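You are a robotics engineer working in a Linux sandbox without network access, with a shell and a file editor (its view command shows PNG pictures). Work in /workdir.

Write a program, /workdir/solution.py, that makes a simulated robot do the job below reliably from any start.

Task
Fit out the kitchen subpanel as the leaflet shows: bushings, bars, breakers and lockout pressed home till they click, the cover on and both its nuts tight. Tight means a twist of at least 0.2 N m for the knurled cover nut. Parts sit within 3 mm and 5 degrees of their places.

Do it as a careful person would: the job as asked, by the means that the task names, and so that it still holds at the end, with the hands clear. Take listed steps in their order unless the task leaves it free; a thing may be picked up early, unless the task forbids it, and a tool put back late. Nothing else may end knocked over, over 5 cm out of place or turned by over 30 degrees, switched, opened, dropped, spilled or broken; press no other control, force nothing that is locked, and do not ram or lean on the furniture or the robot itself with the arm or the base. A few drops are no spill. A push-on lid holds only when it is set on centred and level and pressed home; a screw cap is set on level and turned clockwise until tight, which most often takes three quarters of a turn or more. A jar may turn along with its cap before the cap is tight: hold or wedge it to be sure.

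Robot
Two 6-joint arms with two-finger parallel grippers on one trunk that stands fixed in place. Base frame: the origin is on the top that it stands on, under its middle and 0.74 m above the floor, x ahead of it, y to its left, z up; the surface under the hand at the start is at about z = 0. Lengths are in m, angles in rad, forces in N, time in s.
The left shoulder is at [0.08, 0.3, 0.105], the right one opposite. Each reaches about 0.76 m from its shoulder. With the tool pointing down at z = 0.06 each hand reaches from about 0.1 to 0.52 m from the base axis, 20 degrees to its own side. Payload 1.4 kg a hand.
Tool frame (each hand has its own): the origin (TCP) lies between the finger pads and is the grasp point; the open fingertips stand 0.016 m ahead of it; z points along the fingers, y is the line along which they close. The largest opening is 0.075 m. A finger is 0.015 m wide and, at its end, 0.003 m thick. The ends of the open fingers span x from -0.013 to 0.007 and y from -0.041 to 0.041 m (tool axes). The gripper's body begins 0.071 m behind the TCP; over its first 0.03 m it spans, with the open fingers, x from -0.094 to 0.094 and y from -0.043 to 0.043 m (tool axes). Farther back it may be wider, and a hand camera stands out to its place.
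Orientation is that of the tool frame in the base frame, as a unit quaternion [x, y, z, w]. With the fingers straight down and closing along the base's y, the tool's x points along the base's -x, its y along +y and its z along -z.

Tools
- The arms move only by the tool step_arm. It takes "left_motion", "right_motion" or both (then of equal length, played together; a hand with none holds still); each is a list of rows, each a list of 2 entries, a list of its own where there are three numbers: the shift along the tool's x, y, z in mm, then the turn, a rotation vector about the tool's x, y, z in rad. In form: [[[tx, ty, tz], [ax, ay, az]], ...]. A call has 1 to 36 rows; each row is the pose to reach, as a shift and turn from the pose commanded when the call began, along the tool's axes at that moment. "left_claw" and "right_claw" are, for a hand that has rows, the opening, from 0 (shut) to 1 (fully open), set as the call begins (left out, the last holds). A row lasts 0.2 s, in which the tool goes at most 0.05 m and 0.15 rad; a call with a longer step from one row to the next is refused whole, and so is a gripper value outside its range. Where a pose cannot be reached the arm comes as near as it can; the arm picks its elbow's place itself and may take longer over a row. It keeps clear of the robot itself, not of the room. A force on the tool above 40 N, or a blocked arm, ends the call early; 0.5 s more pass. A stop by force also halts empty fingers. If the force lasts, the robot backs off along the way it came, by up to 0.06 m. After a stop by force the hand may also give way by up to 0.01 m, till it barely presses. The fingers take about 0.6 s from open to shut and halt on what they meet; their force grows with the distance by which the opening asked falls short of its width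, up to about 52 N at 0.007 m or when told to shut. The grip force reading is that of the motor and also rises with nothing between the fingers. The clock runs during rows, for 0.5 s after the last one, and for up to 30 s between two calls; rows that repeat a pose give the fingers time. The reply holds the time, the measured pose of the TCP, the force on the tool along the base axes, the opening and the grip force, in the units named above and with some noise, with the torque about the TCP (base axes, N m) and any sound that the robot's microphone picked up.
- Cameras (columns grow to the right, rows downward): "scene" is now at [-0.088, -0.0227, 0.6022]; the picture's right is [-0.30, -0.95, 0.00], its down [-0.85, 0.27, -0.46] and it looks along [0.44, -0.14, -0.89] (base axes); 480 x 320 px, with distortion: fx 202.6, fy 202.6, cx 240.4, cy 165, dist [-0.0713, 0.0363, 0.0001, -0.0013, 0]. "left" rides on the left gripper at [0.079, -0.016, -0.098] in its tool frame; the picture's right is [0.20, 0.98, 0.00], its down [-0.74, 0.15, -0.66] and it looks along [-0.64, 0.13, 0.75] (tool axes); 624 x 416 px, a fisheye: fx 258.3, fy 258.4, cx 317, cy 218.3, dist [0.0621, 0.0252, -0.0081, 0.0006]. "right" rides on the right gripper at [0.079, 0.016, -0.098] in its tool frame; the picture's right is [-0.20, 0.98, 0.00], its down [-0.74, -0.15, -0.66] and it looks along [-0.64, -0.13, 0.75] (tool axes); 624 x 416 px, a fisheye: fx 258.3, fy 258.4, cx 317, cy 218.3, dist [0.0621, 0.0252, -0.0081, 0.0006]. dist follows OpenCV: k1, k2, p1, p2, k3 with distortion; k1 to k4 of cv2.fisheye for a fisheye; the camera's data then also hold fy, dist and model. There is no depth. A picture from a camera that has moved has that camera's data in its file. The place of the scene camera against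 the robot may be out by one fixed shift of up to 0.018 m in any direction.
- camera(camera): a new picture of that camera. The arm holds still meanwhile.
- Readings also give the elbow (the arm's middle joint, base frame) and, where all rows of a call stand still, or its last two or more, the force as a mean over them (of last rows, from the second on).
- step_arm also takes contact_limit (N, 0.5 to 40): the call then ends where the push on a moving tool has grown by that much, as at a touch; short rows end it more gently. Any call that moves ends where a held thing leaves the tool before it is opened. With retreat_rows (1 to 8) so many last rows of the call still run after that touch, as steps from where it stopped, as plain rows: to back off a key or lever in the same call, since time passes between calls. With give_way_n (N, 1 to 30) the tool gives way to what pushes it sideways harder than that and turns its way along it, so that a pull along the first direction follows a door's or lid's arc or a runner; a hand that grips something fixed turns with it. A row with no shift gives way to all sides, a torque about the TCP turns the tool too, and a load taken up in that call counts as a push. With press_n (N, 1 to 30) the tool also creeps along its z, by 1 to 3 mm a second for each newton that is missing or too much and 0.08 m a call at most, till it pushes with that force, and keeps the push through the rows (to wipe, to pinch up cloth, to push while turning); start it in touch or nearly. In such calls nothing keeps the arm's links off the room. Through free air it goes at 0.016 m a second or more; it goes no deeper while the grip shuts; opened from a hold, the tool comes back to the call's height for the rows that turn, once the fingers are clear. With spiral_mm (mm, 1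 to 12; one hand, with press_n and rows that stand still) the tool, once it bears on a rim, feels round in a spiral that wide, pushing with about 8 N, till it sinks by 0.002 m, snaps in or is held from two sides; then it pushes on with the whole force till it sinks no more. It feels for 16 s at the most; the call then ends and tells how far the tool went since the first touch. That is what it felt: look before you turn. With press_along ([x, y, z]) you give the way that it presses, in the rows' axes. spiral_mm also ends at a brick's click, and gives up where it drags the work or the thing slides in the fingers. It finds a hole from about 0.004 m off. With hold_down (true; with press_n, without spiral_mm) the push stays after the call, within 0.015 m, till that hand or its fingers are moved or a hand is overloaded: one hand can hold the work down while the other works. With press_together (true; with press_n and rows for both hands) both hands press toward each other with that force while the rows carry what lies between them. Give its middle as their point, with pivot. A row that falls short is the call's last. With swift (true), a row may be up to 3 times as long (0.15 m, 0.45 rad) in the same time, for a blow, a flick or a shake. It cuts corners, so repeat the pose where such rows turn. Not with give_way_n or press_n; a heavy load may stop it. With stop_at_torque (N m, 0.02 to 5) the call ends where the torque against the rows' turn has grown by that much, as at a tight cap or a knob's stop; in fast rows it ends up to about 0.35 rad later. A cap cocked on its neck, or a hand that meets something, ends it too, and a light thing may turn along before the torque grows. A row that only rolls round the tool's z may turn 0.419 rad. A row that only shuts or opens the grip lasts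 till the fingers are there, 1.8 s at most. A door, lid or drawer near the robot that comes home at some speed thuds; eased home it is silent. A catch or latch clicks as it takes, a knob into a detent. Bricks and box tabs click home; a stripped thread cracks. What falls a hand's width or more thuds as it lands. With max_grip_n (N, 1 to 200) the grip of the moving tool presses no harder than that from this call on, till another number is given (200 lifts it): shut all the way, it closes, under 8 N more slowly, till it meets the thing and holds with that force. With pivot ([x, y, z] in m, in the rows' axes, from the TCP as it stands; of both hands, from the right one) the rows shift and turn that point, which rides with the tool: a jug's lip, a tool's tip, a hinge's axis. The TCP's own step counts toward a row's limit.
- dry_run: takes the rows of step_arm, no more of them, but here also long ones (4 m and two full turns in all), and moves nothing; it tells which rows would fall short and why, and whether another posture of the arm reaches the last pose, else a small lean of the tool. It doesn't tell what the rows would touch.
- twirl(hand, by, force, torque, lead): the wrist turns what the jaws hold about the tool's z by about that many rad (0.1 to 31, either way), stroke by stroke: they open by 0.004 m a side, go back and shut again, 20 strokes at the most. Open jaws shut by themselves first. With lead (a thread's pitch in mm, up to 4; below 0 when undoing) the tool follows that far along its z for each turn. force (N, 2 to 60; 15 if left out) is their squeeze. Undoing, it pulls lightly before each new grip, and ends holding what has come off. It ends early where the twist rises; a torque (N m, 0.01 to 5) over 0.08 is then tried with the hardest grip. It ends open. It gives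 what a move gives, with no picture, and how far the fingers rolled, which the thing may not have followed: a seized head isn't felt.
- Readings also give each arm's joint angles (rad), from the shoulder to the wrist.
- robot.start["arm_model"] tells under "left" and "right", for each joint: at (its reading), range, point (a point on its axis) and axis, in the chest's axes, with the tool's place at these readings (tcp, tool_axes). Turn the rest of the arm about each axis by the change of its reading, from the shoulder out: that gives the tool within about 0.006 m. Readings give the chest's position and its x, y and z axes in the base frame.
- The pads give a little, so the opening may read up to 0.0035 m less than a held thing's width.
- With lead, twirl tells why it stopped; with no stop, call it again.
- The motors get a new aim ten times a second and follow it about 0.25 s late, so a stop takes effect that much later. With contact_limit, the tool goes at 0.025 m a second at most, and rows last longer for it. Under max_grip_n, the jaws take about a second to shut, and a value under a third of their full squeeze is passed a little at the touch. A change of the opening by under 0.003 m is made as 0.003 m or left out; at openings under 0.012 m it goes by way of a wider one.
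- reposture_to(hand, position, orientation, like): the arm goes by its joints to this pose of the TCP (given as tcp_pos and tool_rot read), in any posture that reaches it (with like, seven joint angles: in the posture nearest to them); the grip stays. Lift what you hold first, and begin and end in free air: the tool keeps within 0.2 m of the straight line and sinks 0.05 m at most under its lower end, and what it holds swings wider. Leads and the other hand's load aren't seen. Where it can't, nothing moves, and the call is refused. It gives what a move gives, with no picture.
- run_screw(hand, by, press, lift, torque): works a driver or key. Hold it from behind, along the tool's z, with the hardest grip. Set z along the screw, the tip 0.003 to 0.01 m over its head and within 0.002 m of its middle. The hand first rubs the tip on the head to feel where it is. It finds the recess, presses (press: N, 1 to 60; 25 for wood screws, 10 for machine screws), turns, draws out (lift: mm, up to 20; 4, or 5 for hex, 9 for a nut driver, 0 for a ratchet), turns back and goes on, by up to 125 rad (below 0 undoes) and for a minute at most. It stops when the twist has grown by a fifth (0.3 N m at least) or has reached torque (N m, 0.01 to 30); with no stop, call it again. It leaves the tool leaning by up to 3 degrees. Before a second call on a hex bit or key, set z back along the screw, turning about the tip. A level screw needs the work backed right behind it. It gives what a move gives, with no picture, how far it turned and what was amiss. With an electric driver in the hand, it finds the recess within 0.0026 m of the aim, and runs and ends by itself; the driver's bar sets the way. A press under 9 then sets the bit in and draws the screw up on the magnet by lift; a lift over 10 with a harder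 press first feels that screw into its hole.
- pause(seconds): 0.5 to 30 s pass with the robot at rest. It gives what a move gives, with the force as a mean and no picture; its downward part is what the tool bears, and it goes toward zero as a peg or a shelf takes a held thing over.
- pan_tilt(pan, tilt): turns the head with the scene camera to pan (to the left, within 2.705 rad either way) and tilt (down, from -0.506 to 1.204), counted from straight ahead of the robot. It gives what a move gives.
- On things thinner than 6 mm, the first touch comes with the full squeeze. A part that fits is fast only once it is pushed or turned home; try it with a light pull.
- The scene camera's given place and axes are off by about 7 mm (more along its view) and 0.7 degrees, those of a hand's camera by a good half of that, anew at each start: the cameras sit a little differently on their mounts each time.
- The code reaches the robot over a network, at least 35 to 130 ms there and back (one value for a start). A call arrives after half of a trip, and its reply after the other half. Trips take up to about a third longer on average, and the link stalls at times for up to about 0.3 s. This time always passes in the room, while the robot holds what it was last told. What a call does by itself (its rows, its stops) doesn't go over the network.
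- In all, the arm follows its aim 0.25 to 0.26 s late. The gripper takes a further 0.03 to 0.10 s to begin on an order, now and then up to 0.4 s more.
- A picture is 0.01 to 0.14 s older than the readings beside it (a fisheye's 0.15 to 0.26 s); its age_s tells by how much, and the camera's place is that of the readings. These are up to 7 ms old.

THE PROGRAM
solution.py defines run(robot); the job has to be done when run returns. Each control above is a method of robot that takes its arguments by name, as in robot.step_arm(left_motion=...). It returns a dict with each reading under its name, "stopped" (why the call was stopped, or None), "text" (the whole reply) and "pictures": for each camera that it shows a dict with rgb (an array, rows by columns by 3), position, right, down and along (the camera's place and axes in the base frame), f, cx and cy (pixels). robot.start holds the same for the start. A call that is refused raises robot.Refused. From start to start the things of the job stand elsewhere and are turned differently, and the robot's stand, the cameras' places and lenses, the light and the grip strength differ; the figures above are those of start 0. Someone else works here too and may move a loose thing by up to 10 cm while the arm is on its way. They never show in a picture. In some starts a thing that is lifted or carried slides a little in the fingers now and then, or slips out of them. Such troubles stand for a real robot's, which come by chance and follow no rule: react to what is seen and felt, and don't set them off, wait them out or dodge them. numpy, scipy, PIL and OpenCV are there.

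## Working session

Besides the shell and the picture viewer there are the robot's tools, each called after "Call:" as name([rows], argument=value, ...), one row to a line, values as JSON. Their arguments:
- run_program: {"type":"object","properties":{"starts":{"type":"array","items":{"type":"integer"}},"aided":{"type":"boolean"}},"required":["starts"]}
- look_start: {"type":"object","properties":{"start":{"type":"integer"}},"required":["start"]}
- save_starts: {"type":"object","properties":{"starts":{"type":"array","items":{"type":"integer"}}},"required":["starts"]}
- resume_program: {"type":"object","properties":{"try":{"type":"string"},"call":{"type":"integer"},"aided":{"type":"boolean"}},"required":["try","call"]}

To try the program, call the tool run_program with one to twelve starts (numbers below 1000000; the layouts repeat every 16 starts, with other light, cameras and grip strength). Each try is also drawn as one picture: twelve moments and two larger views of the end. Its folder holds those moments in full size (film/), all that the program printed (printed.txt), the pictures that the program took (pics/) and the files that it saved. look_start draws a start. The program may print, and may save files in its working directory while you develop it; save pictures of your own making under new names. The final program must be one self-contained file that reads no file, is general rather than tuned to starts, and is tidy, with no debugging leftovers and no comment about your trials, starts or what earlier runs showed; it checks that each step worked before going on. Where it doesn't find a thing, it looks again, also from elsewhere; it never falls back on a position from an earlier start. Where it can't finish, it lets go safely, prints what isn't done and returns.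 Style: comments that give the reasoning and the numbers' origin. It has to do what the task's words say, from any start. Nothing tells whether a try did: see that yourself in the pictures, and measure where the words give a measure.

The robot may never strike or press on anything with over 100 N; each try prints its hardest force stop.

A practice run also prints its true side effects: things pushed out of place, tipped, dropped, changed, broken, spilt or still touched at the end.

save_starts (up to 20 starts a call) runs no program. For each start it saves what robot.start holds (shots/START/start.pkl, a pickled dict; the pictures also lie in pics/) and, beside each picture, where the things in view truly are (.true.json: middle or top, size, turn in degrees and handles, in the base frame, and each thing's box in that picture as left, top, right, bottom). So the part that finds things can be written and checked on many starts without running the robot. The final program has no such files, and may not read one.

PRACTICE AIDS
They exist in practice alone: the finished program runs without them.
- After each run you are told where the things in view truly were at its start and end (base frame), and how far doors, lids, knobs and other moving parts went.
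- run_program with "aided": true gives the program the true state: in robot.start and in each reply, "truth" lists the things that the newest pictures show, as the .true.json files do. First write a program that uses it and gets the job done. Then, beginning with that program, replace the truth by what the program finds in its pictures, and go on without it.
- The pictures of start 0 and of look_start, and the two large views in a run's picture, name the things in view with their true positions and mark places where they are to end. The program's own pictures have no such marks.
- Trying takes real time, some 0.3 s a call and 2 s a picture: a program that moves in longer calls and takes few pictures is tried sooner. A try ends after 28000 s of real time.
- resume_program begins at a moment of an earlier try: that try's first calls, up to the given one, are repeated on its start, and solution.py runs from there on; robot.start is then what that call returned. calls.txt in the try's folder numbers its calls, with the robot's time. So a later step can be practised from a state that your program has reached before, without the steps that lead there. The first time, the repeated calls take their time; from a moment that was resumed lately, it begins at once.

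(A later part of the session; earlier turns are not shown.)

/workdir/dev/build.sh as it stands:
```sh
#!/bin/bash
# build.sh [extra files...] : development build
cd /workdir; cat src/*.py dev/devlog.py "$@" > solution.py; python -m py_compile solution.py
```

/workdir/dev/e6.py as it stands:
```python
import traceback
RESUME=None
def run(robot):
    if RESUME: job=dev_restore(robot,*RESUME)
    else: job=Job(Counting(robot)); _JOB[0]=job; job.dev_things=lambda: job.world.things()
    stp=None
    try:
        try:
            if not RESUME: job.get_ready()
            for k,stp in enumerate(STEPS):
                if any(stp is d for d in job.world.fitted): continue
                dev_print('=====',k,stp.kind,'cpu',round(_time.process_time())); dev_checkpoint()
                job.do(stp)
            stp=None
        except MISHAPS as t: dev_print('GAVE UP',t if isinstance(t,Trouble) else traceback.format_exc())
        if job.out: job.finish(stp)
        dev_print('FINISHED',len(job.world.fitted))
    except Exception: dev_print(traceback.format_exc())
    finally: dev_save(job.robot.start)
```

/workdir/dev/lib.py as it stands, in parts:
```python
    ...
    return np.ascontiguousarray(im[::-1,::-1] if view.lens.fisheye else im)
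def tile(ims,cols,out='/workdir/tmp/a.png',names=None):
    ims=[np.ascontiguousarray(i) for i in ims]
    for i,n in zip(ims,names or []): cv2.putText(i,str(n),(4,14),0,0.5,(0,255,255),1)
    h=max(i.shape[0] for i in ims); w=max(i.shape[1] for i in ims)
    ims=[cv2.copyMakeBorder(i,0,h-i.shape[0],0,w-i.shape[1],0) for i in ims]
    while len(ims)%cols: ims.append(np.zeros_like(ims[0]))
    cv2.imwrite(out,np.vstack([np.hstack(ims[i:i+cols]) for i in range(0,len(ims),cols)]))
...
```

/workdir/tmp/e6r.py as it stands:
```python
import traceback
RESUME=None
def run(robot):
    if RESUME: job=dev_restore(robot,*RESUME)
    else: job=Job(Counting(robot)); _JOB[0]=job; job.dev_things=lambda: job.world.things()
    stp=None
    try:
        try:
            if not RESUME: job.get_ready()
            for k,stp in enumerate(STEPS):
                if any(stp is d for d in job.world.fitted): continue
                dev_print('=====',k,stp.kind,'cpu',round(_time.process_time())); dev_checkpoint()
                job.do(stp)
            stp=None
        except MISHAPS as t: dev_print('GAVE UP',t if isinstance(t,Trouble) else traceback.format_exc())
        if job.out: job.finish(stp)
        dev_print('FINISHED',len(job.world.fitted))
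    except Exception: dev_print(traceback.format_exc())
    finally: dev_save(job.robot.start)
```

```bash
cd /workdir && cat src/g_grasp.py src/g_tipped.py; cat dev/header.txt; cat dev/res.sh
```

```text
# ----------------------------------------------------------------------------
# The job, and how each part can be held.
# ----------------------------------------------------------------------------

# A part's place in the box, and the heights above it at which the hand stops to look and correct:
# the last is 4 to 5 mm over the first thing that the part can touch.
Step = namedtuple("Step", "kind seat stops")


def step(kind, x, y, z, *stops):
    return Step(kind, flat(x * MM, y * MM, 0, z * MM), [stop * MM for stop in stops])


# The leaflet's pictures 2 to 9, in their order.  Breakers go from left to right, screws to the front.
STEPS = [step("bushing", x, y, FLOOR - 10.5, 16) for x, y in HOLES]
STEPS += [step(kind, x, y, 17, 14) for kind, (x, y) in HOLDERS.items()]
STEPS += [step("main", RAIL_X, 3 * PITCH, RAIL_FLOOR, 50, 16)]
STEPS += [step(kind, RAIL_X, (1.5 - k) * PITCH, RAIL_FLOOR, 62, 16)
          for k, kind in enumerate(("yellow", "blue", "white", "yellow", "yellow", "blue"))]
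STEPS += [step("cover", 0, 0, RIM, 34, 18)]
STEPS += [step("nut", x, y, RIM + 3, 16) for x, y in STUDS]
STEPS += [step("lockout", RAIL_X - 10, 3 * PITCH, RAIL_FLOOR + 56, 17)]

# Where along the part's x the pads bear and between which heights (mm), its width there, the ways
# the hand may face (degrees against the part), a cost that ranks the grips, how far each open finger
# stands off (mm), and whether the fingertips first come to rest on the part at the lower height.
Grip = namedtuple("Grip", "x low top width yaws cost play rests", defaults=(0.0, 8.0, False))
ACROSS_Y, ACROSS_X, ANY_WAY = (0, 180), (90, -90), range(-180, 180, 15)
# Seated breakers are 3 mm apart, too little for a finger, so they go in by the handle.  The tips then
# rest on the top, which carries the push.
NARROW_BREAKER = [Grip(-9, 56, 67, 11.4, ACROSS_Y, 0, 3.5, True), Grip(0, 44, 56, 46, ACROSS_X, 0.6), Grip(0, 44, 56, 24.8, ACROSS_Y, 0.6)]
BAR = [Grip(0, 14.3, 21.6, 10.4, ACROSS_X)]
# In a tight spot a round part is taken higher up with less play, and right by a wall with the pads' front half.
GRIPS = dict(bushing=[Grip(0, 13.5, 21.3, 29, ANY_WAY)] + [Grip(x, 15.5, 21.3, 29, ANY_WAY, 0.3 + x / 10, 4.0) for x in (0, 4)],
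             nut=[Grip(0, 4, 13.7, 25, ANY_WAY)] + [Grip(x, 5, 13.7, 25, ANY_WAY, 0.3 + x / 10, 4.0) for x in (0, 4.5)],
             neutral=BAR, ground=BAR, yellow=NARROW_BREAKER, blue=NARROW_BREAKER, white=NARROW_BREAKER,
             main=[Grip(0, 44, 56, 52.6, ACROSS_Y), Grip(-9, 56, 67, 39, ACROSS_Y, 0.2, 3.5, True), Grip(0, 44, 56, 46, ACROSS_X, 0.3)],
             cover=[Grip(-13.1, 10, 30, 13.2, ACROSS_X)],
             lockout=[Grip(0, 8, 20, 16, ACROSS_X), Grip(0, 8, 20, 46.8, ACROSS_Y, 0.2)])
# To press a part home from above, the fingertips stand on its top in the same way.
PRESSES = dict(bushing=Grip(0, 21.3, 23, 19, ANY_WAY), main=Grip(4, 56, 58, 30, (0,)), lockout=Grip(0, 20, 22, 22, ACROSS_Y),
               **dict.fromkeys(("neutral", "ground"), Grip(0, 21.6, 23.6, 30, ACROSS_Y)),
               **dict.fromkeys(("yellow", "blue", "white"), Grip(0, 56, 58, 17, ACROSS_Y)))
LOW_PARTS = ("bushing", "nut", "lockout") + BARS
PAD = FELT_SKIN[0][FELT_SKIN[0][:, 1] == 0]
RELEASE = 3.0  # mm from each finger to the part after letting go

# hold: the tool in the part's axes once it is gripped; reach: the same while the part still stands.
Grasp = namedtuple("Grasp", "grip hold reach cost")


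def grasp_of(grip, yaw, lean, side):
    """Leaning about the line of closing lasts till the part is set down.  Leaning sideways
    lasts only till the pads shut and turn the part square to them."""
    R = hand_down(0, (lean, 0))
    pad = PAD @ R.T
    pad[:, 2] += grip.low * MM - pad[:, 2].min()
    bearing = pad[pad[:, 2] <= grip.top * MM].mean(0)
    tool = pose((-bearing[0], 0, grip.low * MM - (PAD @ R.T)[:, 2].min()), R)
    middle = pose(UP * bearing[2])
    tipped = raised(middle @ pose(R=rot((side, 0, 0))) @ inv(middle), 0.4 * abs(side) * grip.width * MM)
    along = pose((grip.x * MM, 0, 0))
    facing = flat(0, 0, yaw) @ along if grip.yaws is ANY_WAY else along @ flat(0, 0, yaw)
    return Grasp(grip, facing @ tool, facing @ tipped @ tool, grip.cost + abs(lean) + 4 * abs(side))


GRASPS = {kind: sorted((grasp_of(grip, yaw * DEG, lean, side) for grip in grips for yaw in grip.yaws
                        for lean in (0, 0.1, 0.2, 0.3, 0.4, 0.5, 0.6, 0.7, 0.78, -0.1, -0.2, -0.3, -0.4, -0.5)
                        for side in ((0,) if grip.yaws is ANY_WAY or grip.rests else (0, 0.1, -0.1, 0.2, -0.2, 0.3, -0.3))),
                       key=lambda grasp: grasp.cost) for kind, grips in GRIPS.items()}


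def opening_for(grip, play):
    return min((grip.width + 2 * play) * MM, FULL_OPENING)


def blocked(arm, T, point, things):
    """Whether something stands between a point and the camera of a hand at T."""
    sight = np.linspace(point, apply(T, arm.calibration.camera()[:3, 3]), 24)[3:]
    return clearance(np.c_[sight, np.full(len(sight), 4 * MM)], things, MM) < 0


def awkwardness(arm, T, opening, things, spare=0.0, margin=1.0):
    """A cost for having the hand at T and `spare` above it; infinite if it doesn't reach or fit.
    A plan keeps the full margins, so that there is a part of them left when it is carried out."""
    q = arm.solve(T)
    if min(arm.chain.slack(q), arm.slack(raised(T, spare))) < SLACK * max(margin, 0.55):
        return np.inf
    spheres = arm.spheres(q, arm.hand(opening))
    gap = min(clearance(spheres, things, 8 * MM), lowest(spheres[spheres[:, 3] > 0]))
    if 0 < gap < 8 * MM:  # the cover juts out, so there may be less room on the way down
        gap = min(clearance(spheres + (0, 0, h, 0), things, gap) for h in (0.015, 0.03))
    own = min(arm.own_room(arm.solve(raised(T, h)), opening) - 0.3 * h for h in (0, 0.014)) if q[1] > 1.2 else np.inf
    if gap < 1.5 * MM * margin or own < 3 * MM * margin:
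        return np.inf
    tight = 0.5 * (1 - gap / (8 * MM)) + max(0, 1 - own / (14 * MM))
    stretched = max(0, q[2] + 0.65) * (q[3] < 0.05)  # a wrist bent far down on a straighter elbow lags by degrees
    return tight + 0.1 * abs(q[5]) + stretched + 0.4 * blocked(arm, T, apply(T, TIPS), things)


def best_place(arm, kind, hold, grip, places, things, spare, margin=1.0):
    """The handiest of the places for a part held that way: a cost and the place."""
    return min(((awkwardness(arm, T @ hold, opening_for(grip, RELEASE), things, spare, margin), T) for T in places),
               key=lambda option: option[0])


def ferrying(grasp):
    """Setting a part down and taking it again is as bad as a grasp that leans by this much."""
    return 0.8


def shunning(part, T):
    """A cost for going at a part much as in a try that has failed."""
    return sum(max(0, 0.8 - norm(twist_to(T, tried)[3:]) * 1.3) for tried in part.shunned)


def best_grasp(arm, part, others, then, under=np.inf):
    """The cheapest grasp of a part, or None.  `then` tells the cost of what is to follow it."""
    best = None
    for grasp in pinches(arm, part.kind, tuple(part.T[2, :3].round(2))) if tilt_of(part.T) > 0.35 else GRASPS[part.kind]:
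        if grasp.cost > under:
            break
        T = part.T @ grasp.reach
        cost = grasp.cost + awkwardness(arm, T, opening_for(grasp.grip, grasp.grip.play), others, 6 * MM) + shunning(part, T)
        if cost < under and (cost := cost + then(grasp) + blocked(arm, raised(T, 20 * MM), part.middle, others)) < under:
            best, under = grasp._replace(cost=cost), cost
    return best


# ----------------------------------------------------------------------------
# A part that has slipped out may have fallen over.  It is then pinched with the hand
# leaning one way, and set down with the hand leaning the other.
# ----------------------------------------------------------------------------

def pinch_faces(axis, x, y, z):
    """Two faces of a block that lie square to an axis: the axis, their distance, and points midway between them."""
    solid = block(None, x, y, z)
    size = solid.hi - solid.lo
    spans = [[0] if k == axis else np.linspace(-1, 1, 3 if size[k] < 30 * MM else 5) * (size[k] / 2 - 2.5 * MM) for k in range(3)]
    return np.eye(3)[axis], size[axis] / MM, np.unique((solid.lo + solid.hi) / 2 + list(itertools.product(*spans)), axis=0)


def breaker_faces(half):
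    return [pinch_faces(0, 23, half, (46, 56)), pinch_faces(1, 32, half, (20, 56)), pinch_faces(2, (-4, 23), half, (0, 56))]


# A round part lies with its x up, so its y is the diameter to take.
FACES = dict(bushing=[pinch_faces(1, 2.5, 15, (10.5, 21.3)), pinch_faces(1, 2.5, 9.7, (-1, 8))],
             nut=[pinch_faces(1, 2.5, 12.5, (0, 13.7)), pinch_faces(2, 10, 2.5, (0, 13.7))],
             lockout=[pinch_faces(axis, 8, 23.4, (0, 20)) for axis in range(3)],
             main=breaker_faces(26.3), cover=[pinch_faces(0, (-19.7, -6.5), 2.5, (12, 30))],
             **dict.fromkeys(BARS, [pinch_faces(2, 7, 36, (0, 21.6)), pinch_faces(0, 7, 36, (0, 12.3))]),
             **dict.fromkeys(("yellow", "blue", "white"), breaker_faces(12.4)))
PAD_FACE = np.array([(x, 0, z) for x in np.arange(-20, 7, 2) for z in np.arange(-5, 15, 2) if x > z - 20]) * MM
# How far a part may still be tilted (rad) when it is let go: under half of what would tip it back.
SETTLES = dict(dict.fromkeys(SHAPES, 0.18), nut=0.54, bushing=0.27, lockout=0.27)

# A part's pose over the origin as it is let go, the one that it then falls into, and what that leaves to do.
Release = namedtuple("Release", "cost T rest")


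def releases(kind):
    for up, turns in RESTS[kind]:
        rest = laid(kind, turn_onto(up, UP))
        yield Release(2 * turns, rest, rest)
        for tilt, axis in itertools.product(np.arange(0.09, SETTLES[kind] + 0.01, 0.09), np.vstack([np.eye(3)[:2], -np.eye(3)[:2]])):
            yield Release(2 * turns + 1.5 * tilt, laid(kind, rot(tilt * axis) @ rest[:3, :3]), rest)
    # A bar on its side can only be pinched from top to foot, as it is longer than the fingers open.  It is
    # stood on one end, leaning like a ladder, and let down on its foot.
    for tilt in (0.7, 0.85, 1.0, 1.15, -0.7, -0.85, -1.0, -1.15) * (kind in BARS):
        yield Release(abs(tilt), laid(kind, rot((tilt, 0, 0))), np.eye(4))


RELEASES = {kind: sorted(releases(kind), key=lambda release: release.cost) for kind in RESTS}


def clears_bench(hand, T):
    """Whether a hand at T is off the bench: its fingertips by 1.5 mm, and what is less sure by 6 mm."""
    return (apply(T, hand[:, :3])[:, 2] - hand[:, 3] > np.where(hand[:, 2] > 0, 1.5 * MM, 6 * MM)).all()


def releases_for(arm, kind, hold, grip):
    """The ways to set down a part that is held like that, the best first."""
    hand = arm.hand(opening_for(grip, 6))
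    return (release for release in RELEASES[kind] if (kind in BARS or abs(release.T[2] @ hold[:, 1]) < 0.15)
            and clears_bench(hand, release.T @ hold))


@functools.lru_cache(None)
def pinches(arm, kind, up):
    """The grasps of a part that lies with this direction of its own pointing up, the cheapest first."""
    lying, found = laid(kind, turn_onto(up, UP)), []
    height = apply(lying, SHAPES[kind].points)[:, 2].max()
    for (axis, width, points), sign in itertools.product(FACES[kind], (1, -1)):
        if abs(axis @ lying[2, :3]) > 0.7:
            continue
        grip, down = Grip(0, 0, height / MM, width, (), 0, 6.0), unit(axis * (axis @ lying[2, :3]) - lying[2, :3])
        hand, fingers = arm.hand(opening_for(grip, grip.play)), np.vstack(finger_points(opening_for(grip, 1)))
        for lean, point in itertools.product(np.arange(-8, 7) * 0.1, points):
            R = np.c_[np.cross(sign * axis, down), sign * axis, down] @ rot((0, lean, 0))
            hold = pose(point - R @ (1 * MM, 0, 11 * MM), R)
            if not clears_bench(hand, lying @ hold):
                continue
            sweep = np.vstack([apply(hold, fingers) + h * lying[2, :3] for h in (0, 0.012, 0.03)])
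            bearing = min((SHAPES[kind].distance(apply(hold, PAD_FACE + (0, side * width * MM / 2, 0))) < 0.5 * MM).sum() for side in (-1, 1))
            release = bearing >= 8 and SHAPES[kind].distance(sweep).min() > 0.5 * MM and next(releases_for(arm, kind, hold, grip), None)
            if release:
                cost = release.cost + 0.6 * abs(lean) + 0.3 * np.arccos(np.clip(-(release.T @ hold)[2, 2], -1, 1)) \
                    + 4 / bearing + 4 * norm(point - SHAPES[kind].middle)
                low = apply(lying @ hold, PAD)[:, 2].min()
                found += [Grasp(grip._replace(low=low / MM), hold, spin @ hold, cost)
                          for spin in same_places(kind, np.eye(4)) if norm(apply(spin, up) - up) < 0.05]
    return sorted(found, key=lambda grasp: grasp.cost)
"""Fits out the kitchen subpanel in the leaflet's order.

The arms' readings are degrees off, so nothing is done by them alone.  The hand cameras fit a model of
each part and of the box to the edges in their pictures; the box calibrates the arms, and the last
millimetres are felt.  The right hand does the fitting, and the left hands over what it can't reach.
A part counts as done only when its catch was heard, or it is seen in its place and its nut resists.
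"""
#!/bin/bash
# res.sh [run call] : development build, resuming from a checkpoint if given
cd /workdir; if [ -n "$1" ]; then sed "s/^RESUME=None/RESUME=('$1',$2)/" dev/e6.py > tmp/e6r.py; else cp dev/e6.py tmp/e6r.py; fi; dev/build.sh tmp/e6r.py
```

```bash
cd /workdir && ls runs/054_start303/pics | grep png | tr '\n' ' ' | tail -c 1600; echo; sed -n '545,600p' runs/054_start303/calls.txt | tr '\n' ';'; echo; cat runs/054_start303/pics/799_right.json | head -c 600; grep -n "BENCH" src/*.py | head
```

```text
ight.png 229_right.png 231_right.png 239_right.png 243_left.png 245_left.png 257_left.png 260_left.png 270_right.png 272_right.png 284_right.png 288_right.png 290_right.png 293_right.png 298_right.png 307_right.png 309_right.png 316_right.png 319_right.png 325_right.png 331_right.png 338_right.png 341_right.png 352_right.png 355_right.png 360_right.png 374_right.png 376_right.png 386_right.png 389_right.png 393_right.png 404_right.png 406_right.png 422_right.png 425_right.png 429_right.png 442_right.png 444_right.png 453_right.png 456_right.png 462_right.png 475_right.png 477_right.png 487_right.png 490_right.png 494_right.png 505_right.png 507_right.png 517_right.png 520_right.png 523_right.png 535_right.png 537_right.png 539_right.png 551_right.png 554_right.png 558_right.png 570_right.png 574_left.png 576_left.png 588_left.png 591_left.png 601_right.png 603_right.png 614_right.png 617_right.png 686_right.png 688_right.png 690_right.png 692_right.png 694_right.png 696_right.png 698_right.png 700_right.png 703_right.png 706_left.png 708_left.png 710_left.png 712_left.png 715_left.png 717_left.png 719_left.png 721_left.png 723_left.png 725_left.png 727_left.png 730_right.png 732_right.png 734_right.png 736_right.png 739_right.png 741_right.png 744_right.png 746_right.png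 748_right.png 750_right.png 752_right.png 754_right.png 756_right.png 758_right.png 760_right.png 763_right.png 766_right.png 768_right.png 770_right.png 773_right.png 775_right.png 779_right.png 781_right.png 784_right.png 786_right.png 788_right.png 790_right.png 793_right.png 796_right.png 799_right.png 
545 913.0 s step_arm;546 914.6 s step_arm;547 915.6 s step_arm;548 917.5 s step_arm;549 919.7 s step_arm;550 924.0 s step_arm;551 929.3 s step_arm;552 929.4 s camera;553 931.5 s step_arm;554 931.7 s camera;555 932.8 s step_arm;556 934.0 s step_arm;557 936.9 s step_arm;558 938.5 s step_arm;559 939.5 s step_arm;560 940.5 s step_arm;561 941.4 s step_arm;562 942.2 s step_arm;563 943.0 s step_arm;564 944.8 s step_arm;565 944.9 s camera;566 946.8 s step_arm;567 950.4 s step_arm;568 950.5 s camera;569 951.8 s step_arm;570 952.6 s step_arm;571 953.4 s step_arm;572 956.1 s step_arm;573 957.7 s step_arm;574 958.6 s step_arm;575 962.4 s step_arm;576 963.8 s step_arm;577 967.0 s step_arm;578 967.9 s step_arm;579 970.1 s step_arm;580 977.0 s step_arm;581 978.4 s step_arm;582 981.6 s step_arm;583 982.4 s step_arm;584 984.6 s step_arm;585 991.5 s step_arm;586 992.9 s step_arm;587 996.1 s step_arm;588 996.9 s step_arm;589 999.1 s step_arm;590 1006.0 s step_arm;591 1007.4 s step_arm;592 1010.6 s step_arm;593 1011.6 s step_arm;594 1012.4 s step_arm;595 1014.6 s step_arm;596 1021.5 s step_arm;597 1022.9 s step_arm;598 1026.1 s step_arm;599 1026.9 s step_arm;600 1027.8 s step_arm;
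{"position": [0.4975, -0.1902, 0.2283], "right": [-0.7873, -0.6163, -0.018], "down": [-0.4637, 0.5726, 0.6761], "along": [-0.4064, 0.5406, -0.7366], "f": 258.3, "cx": 317.0, "cy": 218.3, "fy": 258.4, "dist": [0.0621, 0.0252, -0.0081, 0.0006], "model": "fisheye", "age_s": 0.243}src/c_vision2.py:8:BENCH = np.array([(0.0, -0.8), (0.75, 0.48)])  # the bench top ahead of the robot: least and greatest x, y
src/c_vision2.py:32:    return ((xy >= BENCH[0]) & (xy <= BENCH[1])).all(-1)
src/c_vision2.py:81:    spots = np.c_[grid(*np.linspace(*BENCH, 90).T), np.zeros(90 * 90)]
src/c_vision2.py:131:        xs, ys = (np.arange(a, b, cell) for a, b in BENCH.T)
src/i_job.py:13:CELLS = np.c_[grid(*(np.arange(a + 0.02, b, 0.02) for a, b in BENCH.T))]
```

```bash
cd /workdir && cat > dev/mont.py <<'E'
"""mont.py RUNDIR cols scale name... : a sheet of a run's pictures in tmp/a.png"""
import sys, cv2, numpy as np, glob
d, cols, sc = sys.argv[1], int(sys.argv[2]), float(sys.argv[3])
ims = []
for n in sys.argv[4:]:
    f = glob.glob(f"{d}/pics/{int(n):03d}_*.png")[0]
    im = cv2.resize(cv2.imread(f), (int(624*sc), int(416*sc)), interpolation=cv2.INTER_AREA)
    cv2.putText(im, f.split('/')[-1][:-4], (4, 16), 0, 0.5, (0, 255, 255), 1)
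    ims.append(im)
while len(ims) % cols: ims.append(ims[0]*0)
cv2.imwrite("/workdir/tmp/a.png", np.vstack([np.hstack(ims[i:i+cols]) for i in range(0, len(ims), cols)]))
E
python dev/mont.py runs/054_start303 4 0.62 570 574 576 588 591 601 686 688 690 692 703 706 708 710 712 715; ls runs/054_start303/film
```

```text
00_0s.png
01_48s.png
02_91s.png
03_155s.png
04_233s.png
05_338s.png
06_520s.png
07_713s.png
08_929s.png
09_1087s.png
10_1275s.png
11_1457s.png
```

View /workdir/tmp/a.png

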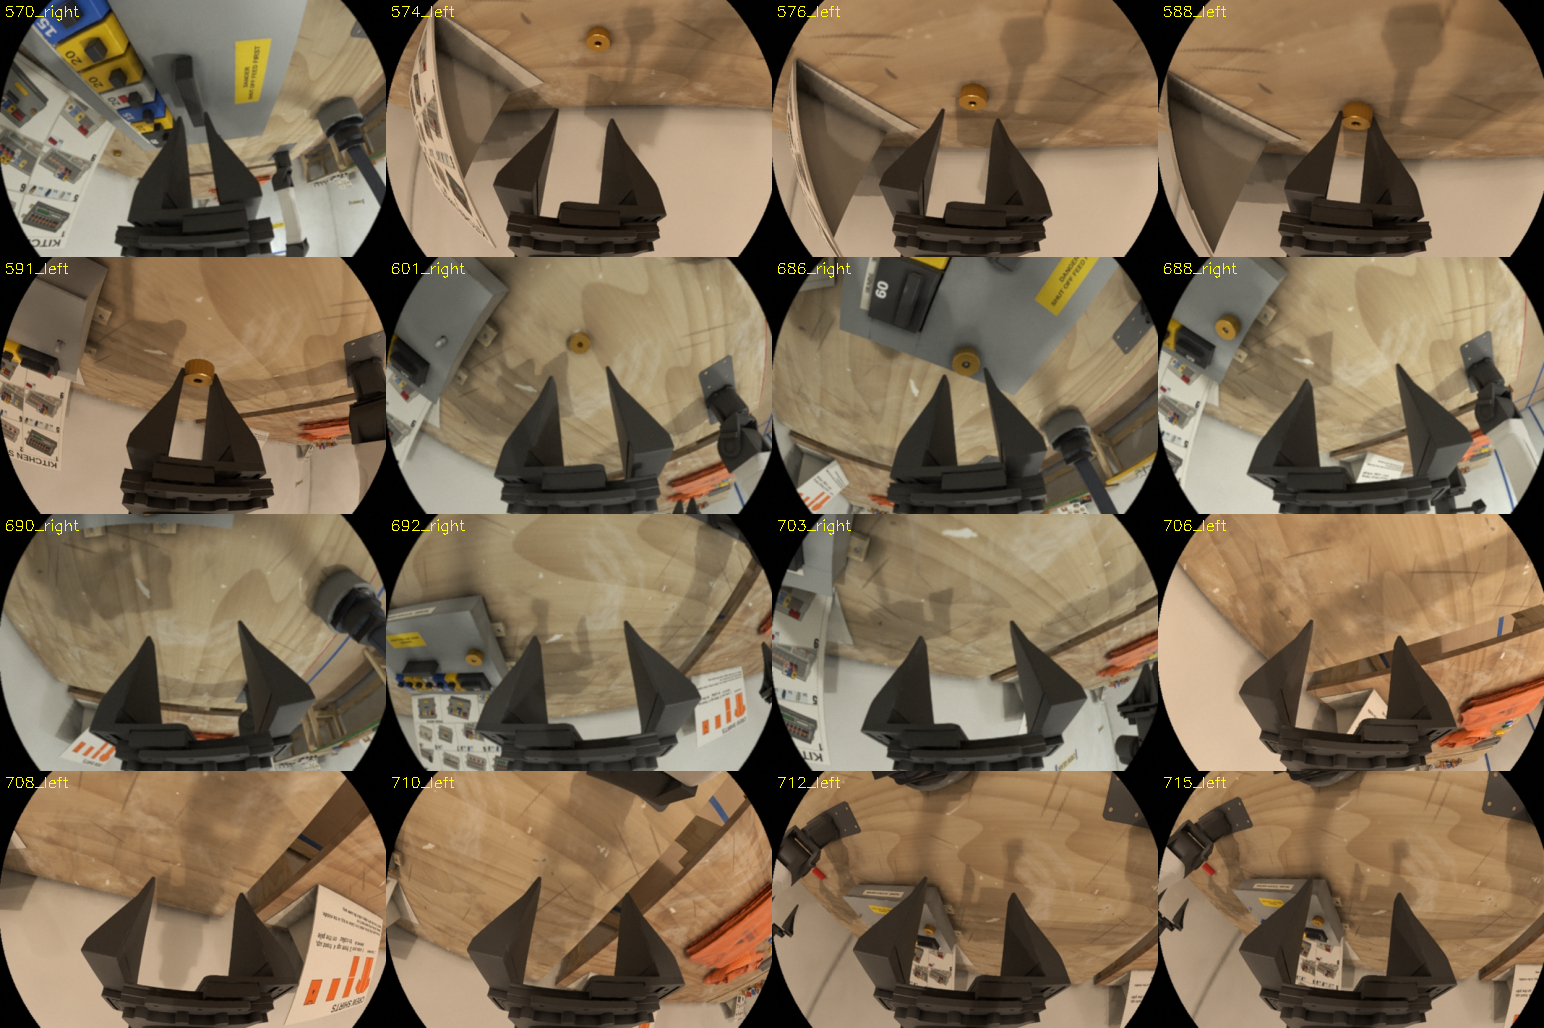

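```bash
cd /workdir && python dev/mont.py runs/054_start303 5 0.55 694 696 698 700 717 719 721 723 725 727 730 732 734 736 739 741 744 746 748 750 752 754 756 758 760
```

```text
(no output)
```

View /workdir/tmp/a.png

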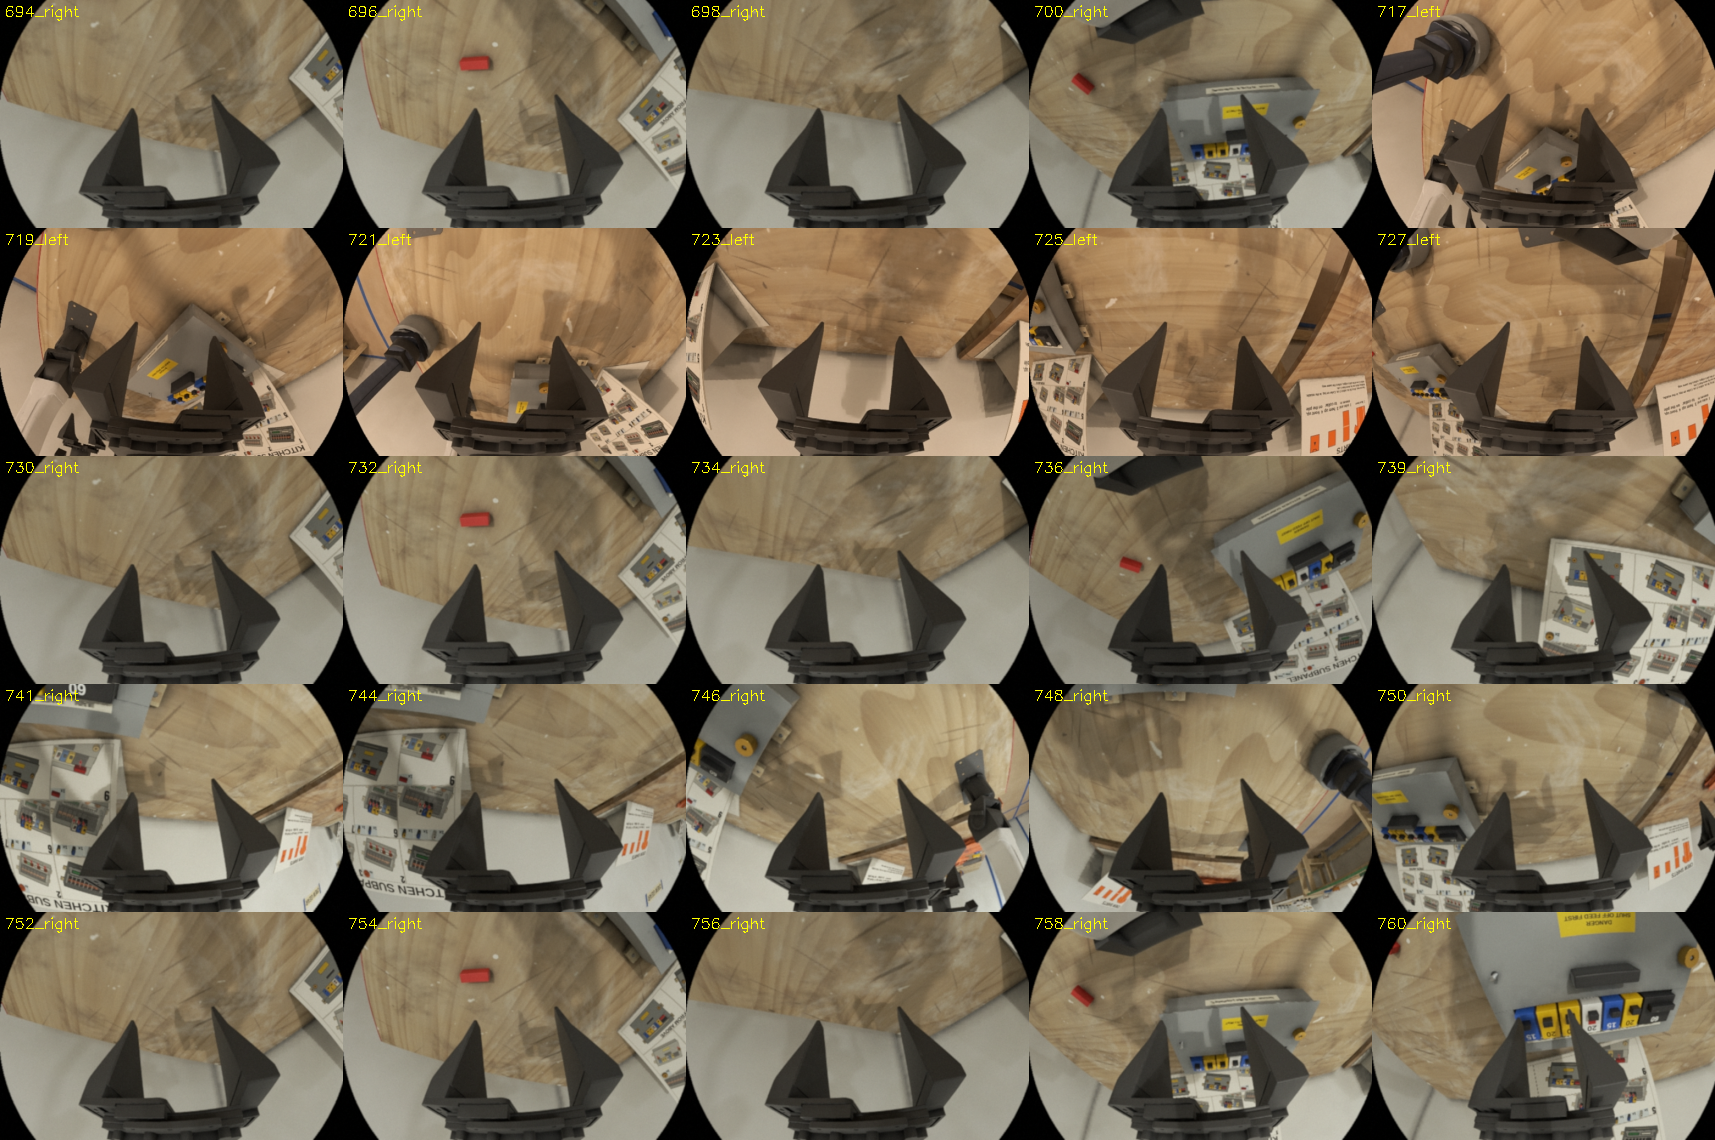

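```bash
cd /workdir && cp solution.py tmp/solution_054.py && dev/res.sh && python dev/mont.py runs/054_start304 5 0.55 $(ls runs/054_start304/pics | grep png | tail -n 25 | cut -c1-3 | sed 's/^0*//')
```

```text
(no output)
```

View /workdir/tmp/a.png

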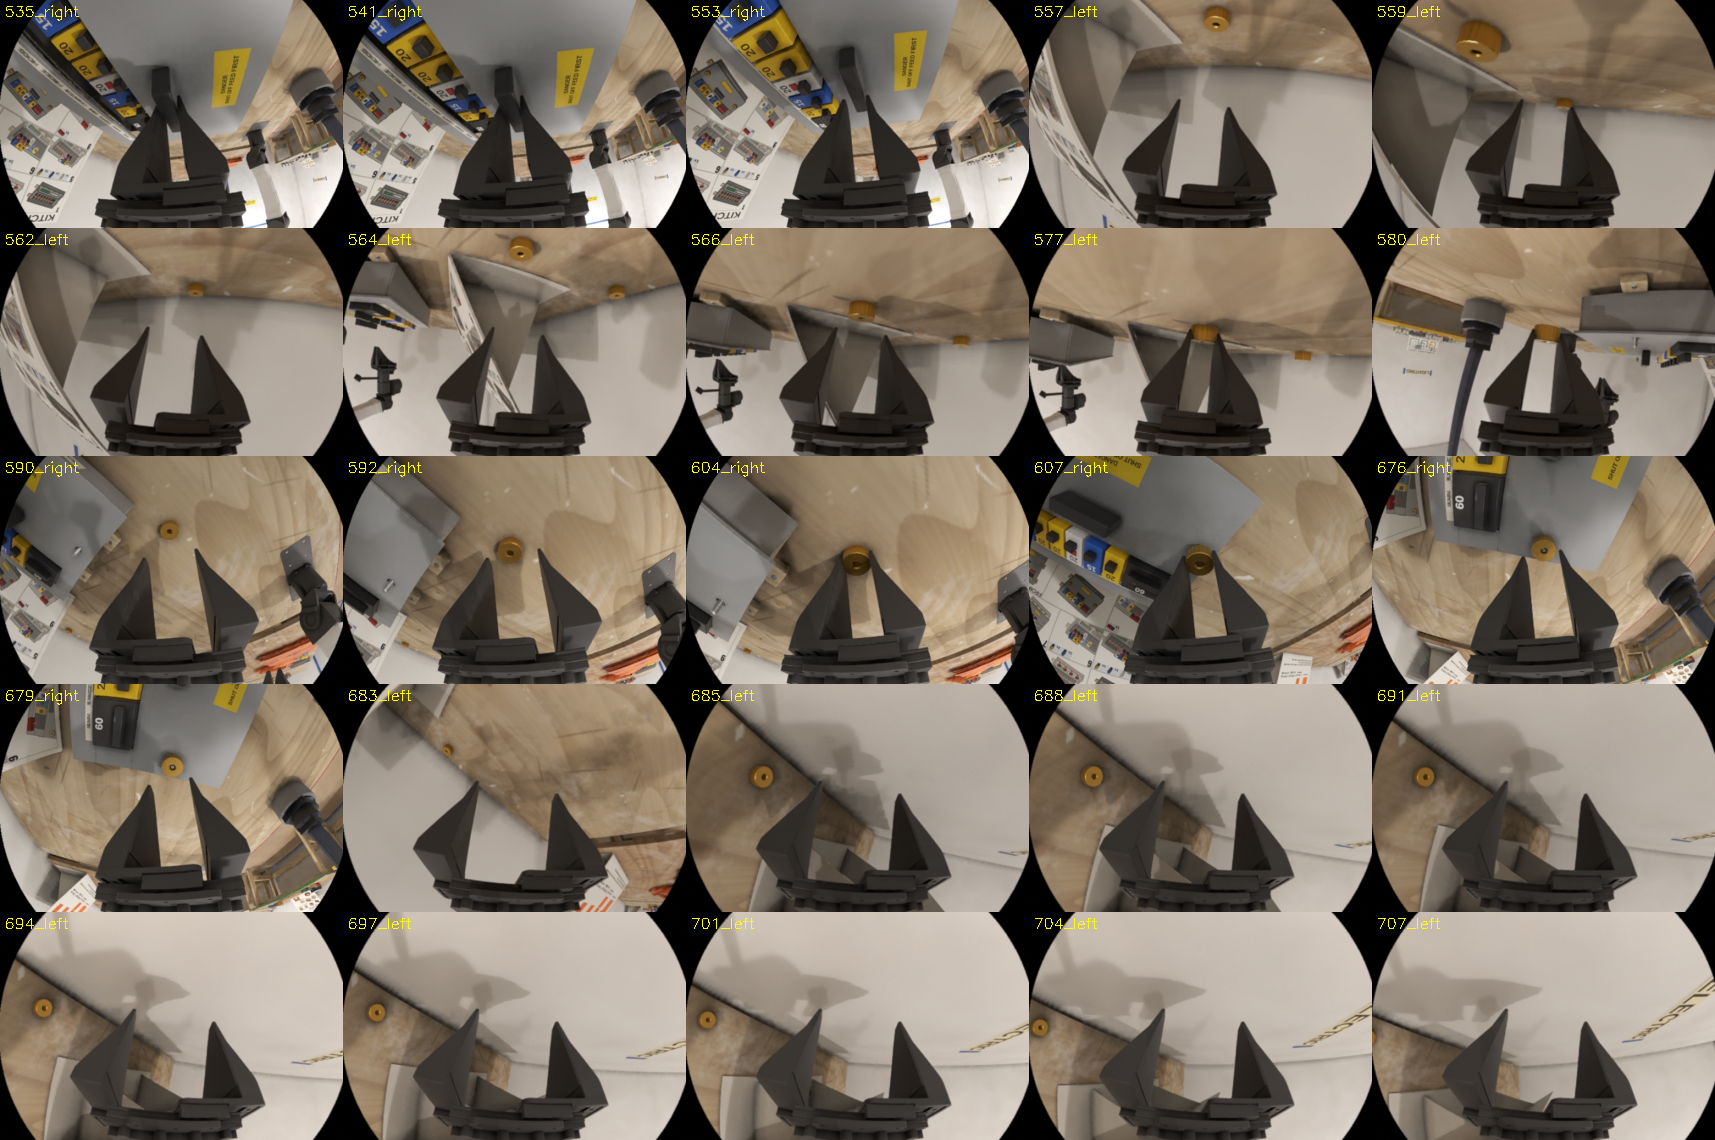

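Call:
run_program(starts=[303,304])

```text
start 303: the program ran to its end; ended at 1556 s after 867 calls; force stops 0; side effects: none; picture: runs/055_start303/film.png
truly, at the start (base frame, m): subpanel cover middle [0.318, 0.161, 0.015], turned -78.0 degrees; cable bushing middle [0.143, -0.36, 0.011], turned -103.0 degrees; cable bushing middle [0.153, -0.461, 0.011], turned -69.0 degrees; cable bushing middle [0.233, -0.448, 0.011], turned -88.0 degrees; cable bushing middle [0.223, -0.611, 0.011], turned -104.0 degrees; white neutral bar middle [0.525, 0.014, 0.011], turned -116.0 degrees; green ground bar middle [0.475, 0.071, 0.011], turned -92.0 degrees; wide main breaker middle [0.428, -0.409, 0.034], turned -70.0 degrees; yellow topped breaker middle [0.334, -0.532, 0.034], turned -82.0 degrees; blue topped breaker middle [0.311, -0.395, 0.034], turned -99.0 degrees; white topped breaker middle [0.502, -0.579, 0.034], turned -94.0 degrees; yellow topped breaker middle [0.452, -0.532, 0.034], turned -89.0 degrees; yellow topped breaker middle [0.338, -0.636, 0.034], turned -72.0 degrees; blue topped breaker middle [0.323, -0.478, 0.034], turned -91.0 degrees; knurled cover nut middle [0.443, -0.093, 0.007], turned -86.0 degrees; knurled cover nut middle [0.602, 0.071, 0.007], turned -116.0 degrees
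truly, at the end (base frame, m): subpanel cover middle [0.329, -0.2, 0.077], turned -90.0 degrees; wide main breaker middle [0.375, -0.116, 0.054], turned -90.0 degrees; yellow topped breaker middle [0.375, -0.158, 0.054], turned -90.0 degrees; blue topped breaker middle [0.375, -0.186, 0.054], turned -90.0 degrees; white topped breaker middle [0.375, -0.214, 0.054], turned -90.0 degrees; yellow topped breaker middle [0.375, -0.27, 0.054], turned -90.0 degrees; yellow topped breaker middle [0.375, -0.242, 0.054], turned -90.0 degrees; blue topped breaker middle [0.375, -0.298, 0.054], turned -90.0 degrees; knurled cover nut middle [0.443, -0.093, 0.007], turned -86.0 degrees; knurled cover nut middle [0.3, -0.081, 0.072], turned -72.0 degrees; handle lockout middle [0.184, -0.521, 0.01], turned 27.0 degrees

start 304: the program ran to its end; ended at 1465 s after 769 calls; force stops 0; side effects: none; picture: runs/055_start304/film.png
truly, at the start (base frame, m): subpanel cover middle [0.284, 0.178, 0.015], turned -111.0 degrees; cable bushing middle [0.182, -0.287, 0.011], turned -65.0 degrees; cable bushing middle [0.152, -0.374, 0.011], turned -94.0 degrees; cable bushing middle [0.175, -0.453, 0.011], turned -76.0 degrees; cable bushing middle [0.244, -0.588, 0.011], turned -120.0 degrees; white neutral bar middle [0.464, 0.069, 0.011], turned -77.0 degrees; green ground bar middle [0.568, 0.144, 0.011], turned -119.0 degrees; wide main breaker middle [0.425, -0.367, 0.034], turned -106.0 degrees; yellow topped breaker middle [0.326, -0.487, 0.034], turned -91.0 degrees; blue topped breaker middle [0.315, -0.335, 0.034], turned -105.0 degrees; white topped breaker middle [0.501, -0.511, 0.034], turned -99.0 degrees; yellow topped breaker middle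 [0.453, -0.45, 0.034], turned -99.0 degrees; yellow topped breaker middle [0.432, -0.569, 0.034], turned -78.0 degrees; blue topped breaker middle [0.314, -0.416, 0.034], turned -86.0 degrees; knurled cover nut middle [0.58, 0.051, 0.007], turned -98.0 degrees; knurled cover nut middle [0.652, 0.069, 0.007], turned -125.0 degrees
truly, at the end (base frame, m): subpanel cover middle [0.33, -0.151, 0.077], turned -90.0 degrees; wide main breaker middle [0.375, -0.066, 0.054], turned -90.0 degrees; yellow topped breaker middle [0.375, -0.192, 0.054], turned -90.0 degrees; blue topped breaker middle [0.375, -0.136, 0.054], turned -90.0 degrees; white topped breaker middle [0.375, -0.164, 0.054], turned -90.0 degrees; yellow topped breaker middle [0.375, -0.108, 0.054], turned -90.0 degrees; yellow topped breaker middle [0.375, -0.22, 0.054], turned -90.0 degrees; blue topped breaker middle [0.375, -0.248, 0.054], turned -90.0 degrees; knurled cover nut middle [0.3, -0.269, 0.072], turned 153.0 degrees; knurled cover nut middle [0.3, -0.031, 0.072], turned 126.0 degrees; handle lockout middle [0.365, -0.066, 0.086], turned 90.0 degrees
```

```bash
cd /workdir && ls runs/055_start303; grep -n -E "nut|TROUBLE|Trouble|trouble" runs/055_start303/dev.txt | cut -c1-190 | head -70
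```

```text
calls.txt
ckpt_110.pkl
ckpt_119.pkl
ckpt_137.pkl
ckpt_147.pkl
ckpt_169.pkl
ckpt_178.pkl
ckpt_204.pkl
ckpt_210.pkl
ckpt_260.pkl
ckpt_272.pkl
ckpt_292.pkl
ckpt_303.pkl
ckpt_324.pkl
ckpt_335.pkl
ckpt_354.pkl
ckpt_363.pkl
ckpt_389.pkl
ckpt_398.pkl
ckpt_418.pkl
ckpt_429.pkl
ckpt_453.pkl
ckpt_462.pkl
ckpt_484.pkl
ckpt_494.pkl
ckpt_50.pkl
ckpt_513.pkl
ckpt_521.pkl
ckpt_568.pkl
ckpt_634.pkl
ckpt_659.pkl
ckpt_688.pkl
ckpt_717.pkl
ckpt_746.pkl
ckpt_76.pkl
ckpt_775.pkl
ckpt_804.pkl
ckpt_833.pkl
ckpt_85.pkl
dev.txt
film
film.png
log.pkl
mov.pkl
pics
printed.txt
solution.py
start.pkl
12:[42s p8 m10] survey left [-0.78  1.48 -1.36 -0.05 -0.02  0.13] missing ['yellow', 'blue', 'bushing', 'lockout', 'white', 'main', 'neutral', 'nut']
14:[47s p9 m11]     new nut [ 0.603  0.07  -0.004] 0 up [-0.  0.  1.] -3.5
15:[47s p9 m11] survey left [-0.22  0.82 -0.48  0.03  0.    0.06] missing ['yellow', 'blue', 'bushing', 'lockout', 'white', 'main', 'nut']
16:[50s p10 m12] survey left [-0.23  1.12 -0.9  -0.04 -0.01  0.08] missing ['yellow', 'blue', 'bushing', 'lockout', 'white', 'main', 'nut']
17:[54s p11 m13] survey left [-0.6   1.97 -1.77 -0.14 -0.02  0.2 ] missing ['yellow', 'blue', 'bushing', 'lockout', 'white', 'main', 'nut']
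25:[60s p12 m15] survey right [-0.83  1.19 -1.04  0.03  0.01 -0.07] missing ['blue', 'bushing', 'lockout', 'nut']
30:[64s p13 m16] survey right [-0.82  1.41 -1.3  -0.14  0.02 -0.09] missing ['bushing', 'nut']
31:[67s p14 m17] survey right [-0.84  0.93 -0.72  0.18 -0.   -0.06] missing ['bushing', 'nut']
32:[72s p15 m18] survey right [ 0.44  2.05 -1.84 -0.14  0.01 -0.13] missing ['bushing', 'nut']
33:[76s p16 m19] survey right [ 0.36  0.94 -0.75  0.19  0.01 -0.04] missing ['bushing', 'nut']
34:[80s p17 m20] survey right [-0.37  0.81 -0.5  -0.03  0.01  0.76] missing ['bushing', 'nut']
35:[85s p18 m21] survey right [-1.31  1.2  -1.05  0.03  0.01 -0.08] missing ['bushing', 'nut']
37:[88s p19 m22] survey right [-1.19  2.04 -1.84 -0.14  0.   -0.21] missing ['nut']
38:[93s p20 m24] survey left [ 0.06  0.97 -0.76  0.26 -0.01  0.83] missing ['nut']
39:[97s p21 m25] survey left [ 0.5   1.97 -1.77 -0.14 -0.02  0.08] missing ['nut']
40:[103s p22 m26] survey left [-1.25  1.06 -0.82 -0.07 -0.    0.12] missing ['nut']
41:[106s p23 m27] survey left [-1.3   1.88 -1.72 -0.1  -0.02  0.97] missing ['nut']
385:[849s p107 m414] ===== 14 nut cpu 93
387:[861s p108 m416]   pick left nut 89 [-2.9  6.4 -0.7  0.   0.   0. ] z -3.6 cost 1.31 lean 0.5 0.0 play 8.0 0
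388:[864s p109 m417]   pick left nut 24 [ 1.7 -1.3  0.8  0.   0.   0. ] z -2.7 cost 1.31 lean 0.5 0.0 play 8.0 0
398:[911s p113 m437]   pick right nut 88 [ 2.5 -1.5  3.7  0.   0.   0. ] z 1.9 cost 0.26 lean 0.0 0.0 play 8.0 0
399:[913s p114 m438]   pick right nut 24 [0.7 0.4 0.2 0.  0.  0. ] z 2.1 cost 0.26 lean 0.0 0.0 play 8.0 0
407:[933s p116 m450]   align nut 16 [ 1.6  0.5 -1.3 -0.7  0.8 -0.4]
427:[1095s p117 m517]   DONE nut in place 1
428:[1095s p117 m517] ===== 15 nut cpu 100
430:[1102s p118 m518] survey right [ 1.1   1.23 -1.1   0.04  0.02 -0.05] missing ['nut']
431:[1105s p119 m519] survey right [ 1.09  1.15 -0.98 -0.1   0.02  0.76] missing ['nut']
432:[1109s p120 m520] survey right [ 1.07  1.16 -0.98  0.    0.02 -0.82] missing ['nut']
433:[1114s p121 m521] survey right [-0.83  1.17 -1.01  0.02  0.01 -0.07] missing ['nut']
434:[1116s p122 m522] survey right [-0.82  1.39 -1.27 -0.14  0.03 -0.09] missing ['nut']
435:[1119s p123 m523] survey right [-0.84  0.9  -0.68  0.16  0.   -0.06] missing ['nut']
436:[1124s p124 m524] survey right [ 0.19  2.04 -1.83 -0.14  0.01 -0.12] missing ['nut']
437:[1128s p125 m525] survey right [ 0.85  0.97 -0.79  0.21  0.01 -0.04] missing ['nut']
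438:[1137s p126 m527] survey left [ 0.06  1.05 -0.8  -0.08 -0.01  0.83] missing ['nut']
439:[1140s p127 m528] survey left [ 0.03  0.82 -0.48  0.04 -0.    0.05] missing ['nut']
440:[1143s p128 m529] survey left [ 0.22  1.98 -1.78 -0.14 -0.02  0.11] missing ['nut']
441:[1147s p129 m530] survey left [-1.28  1.82 -1.71  0.26  0.02  0.94] missing ['nut']
442:[1147s p129 m530] TROUBLE no nut is to be seen
443:[1147s p129 m530]   ckpt 659 trouble
444:[1156s p132 m533] survey left [-1.28  1.44 -1.33 -0.05 -0.02  0.15] missing ['nut']
445:[1159s p133 m534] survey left [-1.29  1.52 -1.41 -0.05 -0.02 -0.65] missing ['nut']
446:[1162s p134 m535] survey left [-1.25  1.06 -0.82 -0.07 -0.    0.12] missing ['nut']
447:[1166s p135 m536] survey left [-0.23  1.12 -0.9  -0.04 -0.01  0.08] missing ['nut']
448:[1174s p136 m537] survey left [-0.6   1.97 -1.77 -0.14 -0.02  0.2 ] missing ['nut']
449:[1178s p137 m538] survey left [-0.22  0.82 -0.48  0.03  0.    0.06] missing ['nut']
450:[1184s p138 m540] survey right [-0.83  1.17 -1.01  0.02  0.01 -0.07] missing ['nut']
451:[1186s p139 m541] survey right [-0.82  1.39 -1.27 -0.14  0.03 -0.09] missing ['nut']
452:[1189s p140 m542] survey right [-0.84  0.9  -0.68  0.16  0.   -0.06] missing ['nut']
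453:[1193s p141 m543] survey right [-0.27  2.03 -1.82 -0.13  0.01 -0.14] missing ['nut']
454:[1199s p142 m544] survey right [-0.37  0.79 -0.46 -0.05  0.02  0.75] missing ['nut']
455:[1204s p143 m545] survey right [ 0.61  0.95 -0.77  0.2   0.01 -0.04] missing ['nut']
456:[1204s p143 m545] TROUBLE no nut is to be seen
457:[1204s p143 m545]   ckpt 688 trouble
458:[1214s p146 m548] survey right [ 1.1   1.23 -1.1   0.04  0.02 -0.05] missing ['nut']
459:[1216s p147 m549] survey right [ 1.09  1.15 -0.98 -0.1   0.02  0.76] missing ['nut']
460:[1220s p148 m550] survey right [ 1.07  1.16 -0.98  0.    0.02 -0.82] missing ['nut']
461:[1226s p149 m551] survey right [-0.83  1.17 -1.01  0.02  0.01 -0.07] missing ['nut']
462:[1229s p150 m552] survey right [-0.82  1.39 -1.27 -0.14  0.03 -0.09] missing ['nut']
463:[1231s p151 m553] survey right [-0.84  0.9  -0.68  0.16  0.   -0.06] missing ['nut']
464:[1236s p152 m554] survey right [ 0.19  2.04 -1.83 -0.14  0.01 -0.12] missing ['nut']
465:[1244s p153 m555] survey right [ 0.85  0.97 -0.79  0.21  0.01 -0.04] missing ['nut']
466:[1253s p154 m557] survey left [ 0.06  1.05 -0.8  -0.08 -0.01  0.83] missing ['nut']
467:[1256s p155 m558] survey left [ 0.03  0.82 -0.48  0.04 -0.    0.05] missing ['nut']
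468:[1260s p156 m559] survey left [ 0.22  1.98 -1.78 -0.14 -0.02  0.11] missing ['nut']
469:[1263s p157 m560] survey left [-1.28  1.82 -1.71  0.26  0.02  0.94] missing ['nut']
470:[1263s p157 m560] TROUBLE no nut is to be seen
471:[1263s p157 m560]   ckpt 717 trouble
472:[1272s p160 m563] survey left [-1.28  1.44 -1.33 -0.05 -0.02  0.15] missing ['nut']
473:[1275s p161 m564] survey left [-1.29  1.52 -1.41 -0.05 -0.02 -0.65] missing ['nut']
474:[1278s p162 m565] survey left [-1.25  1.06 -0.82 -0.07 -0.    0.12] missing ['nut']
```

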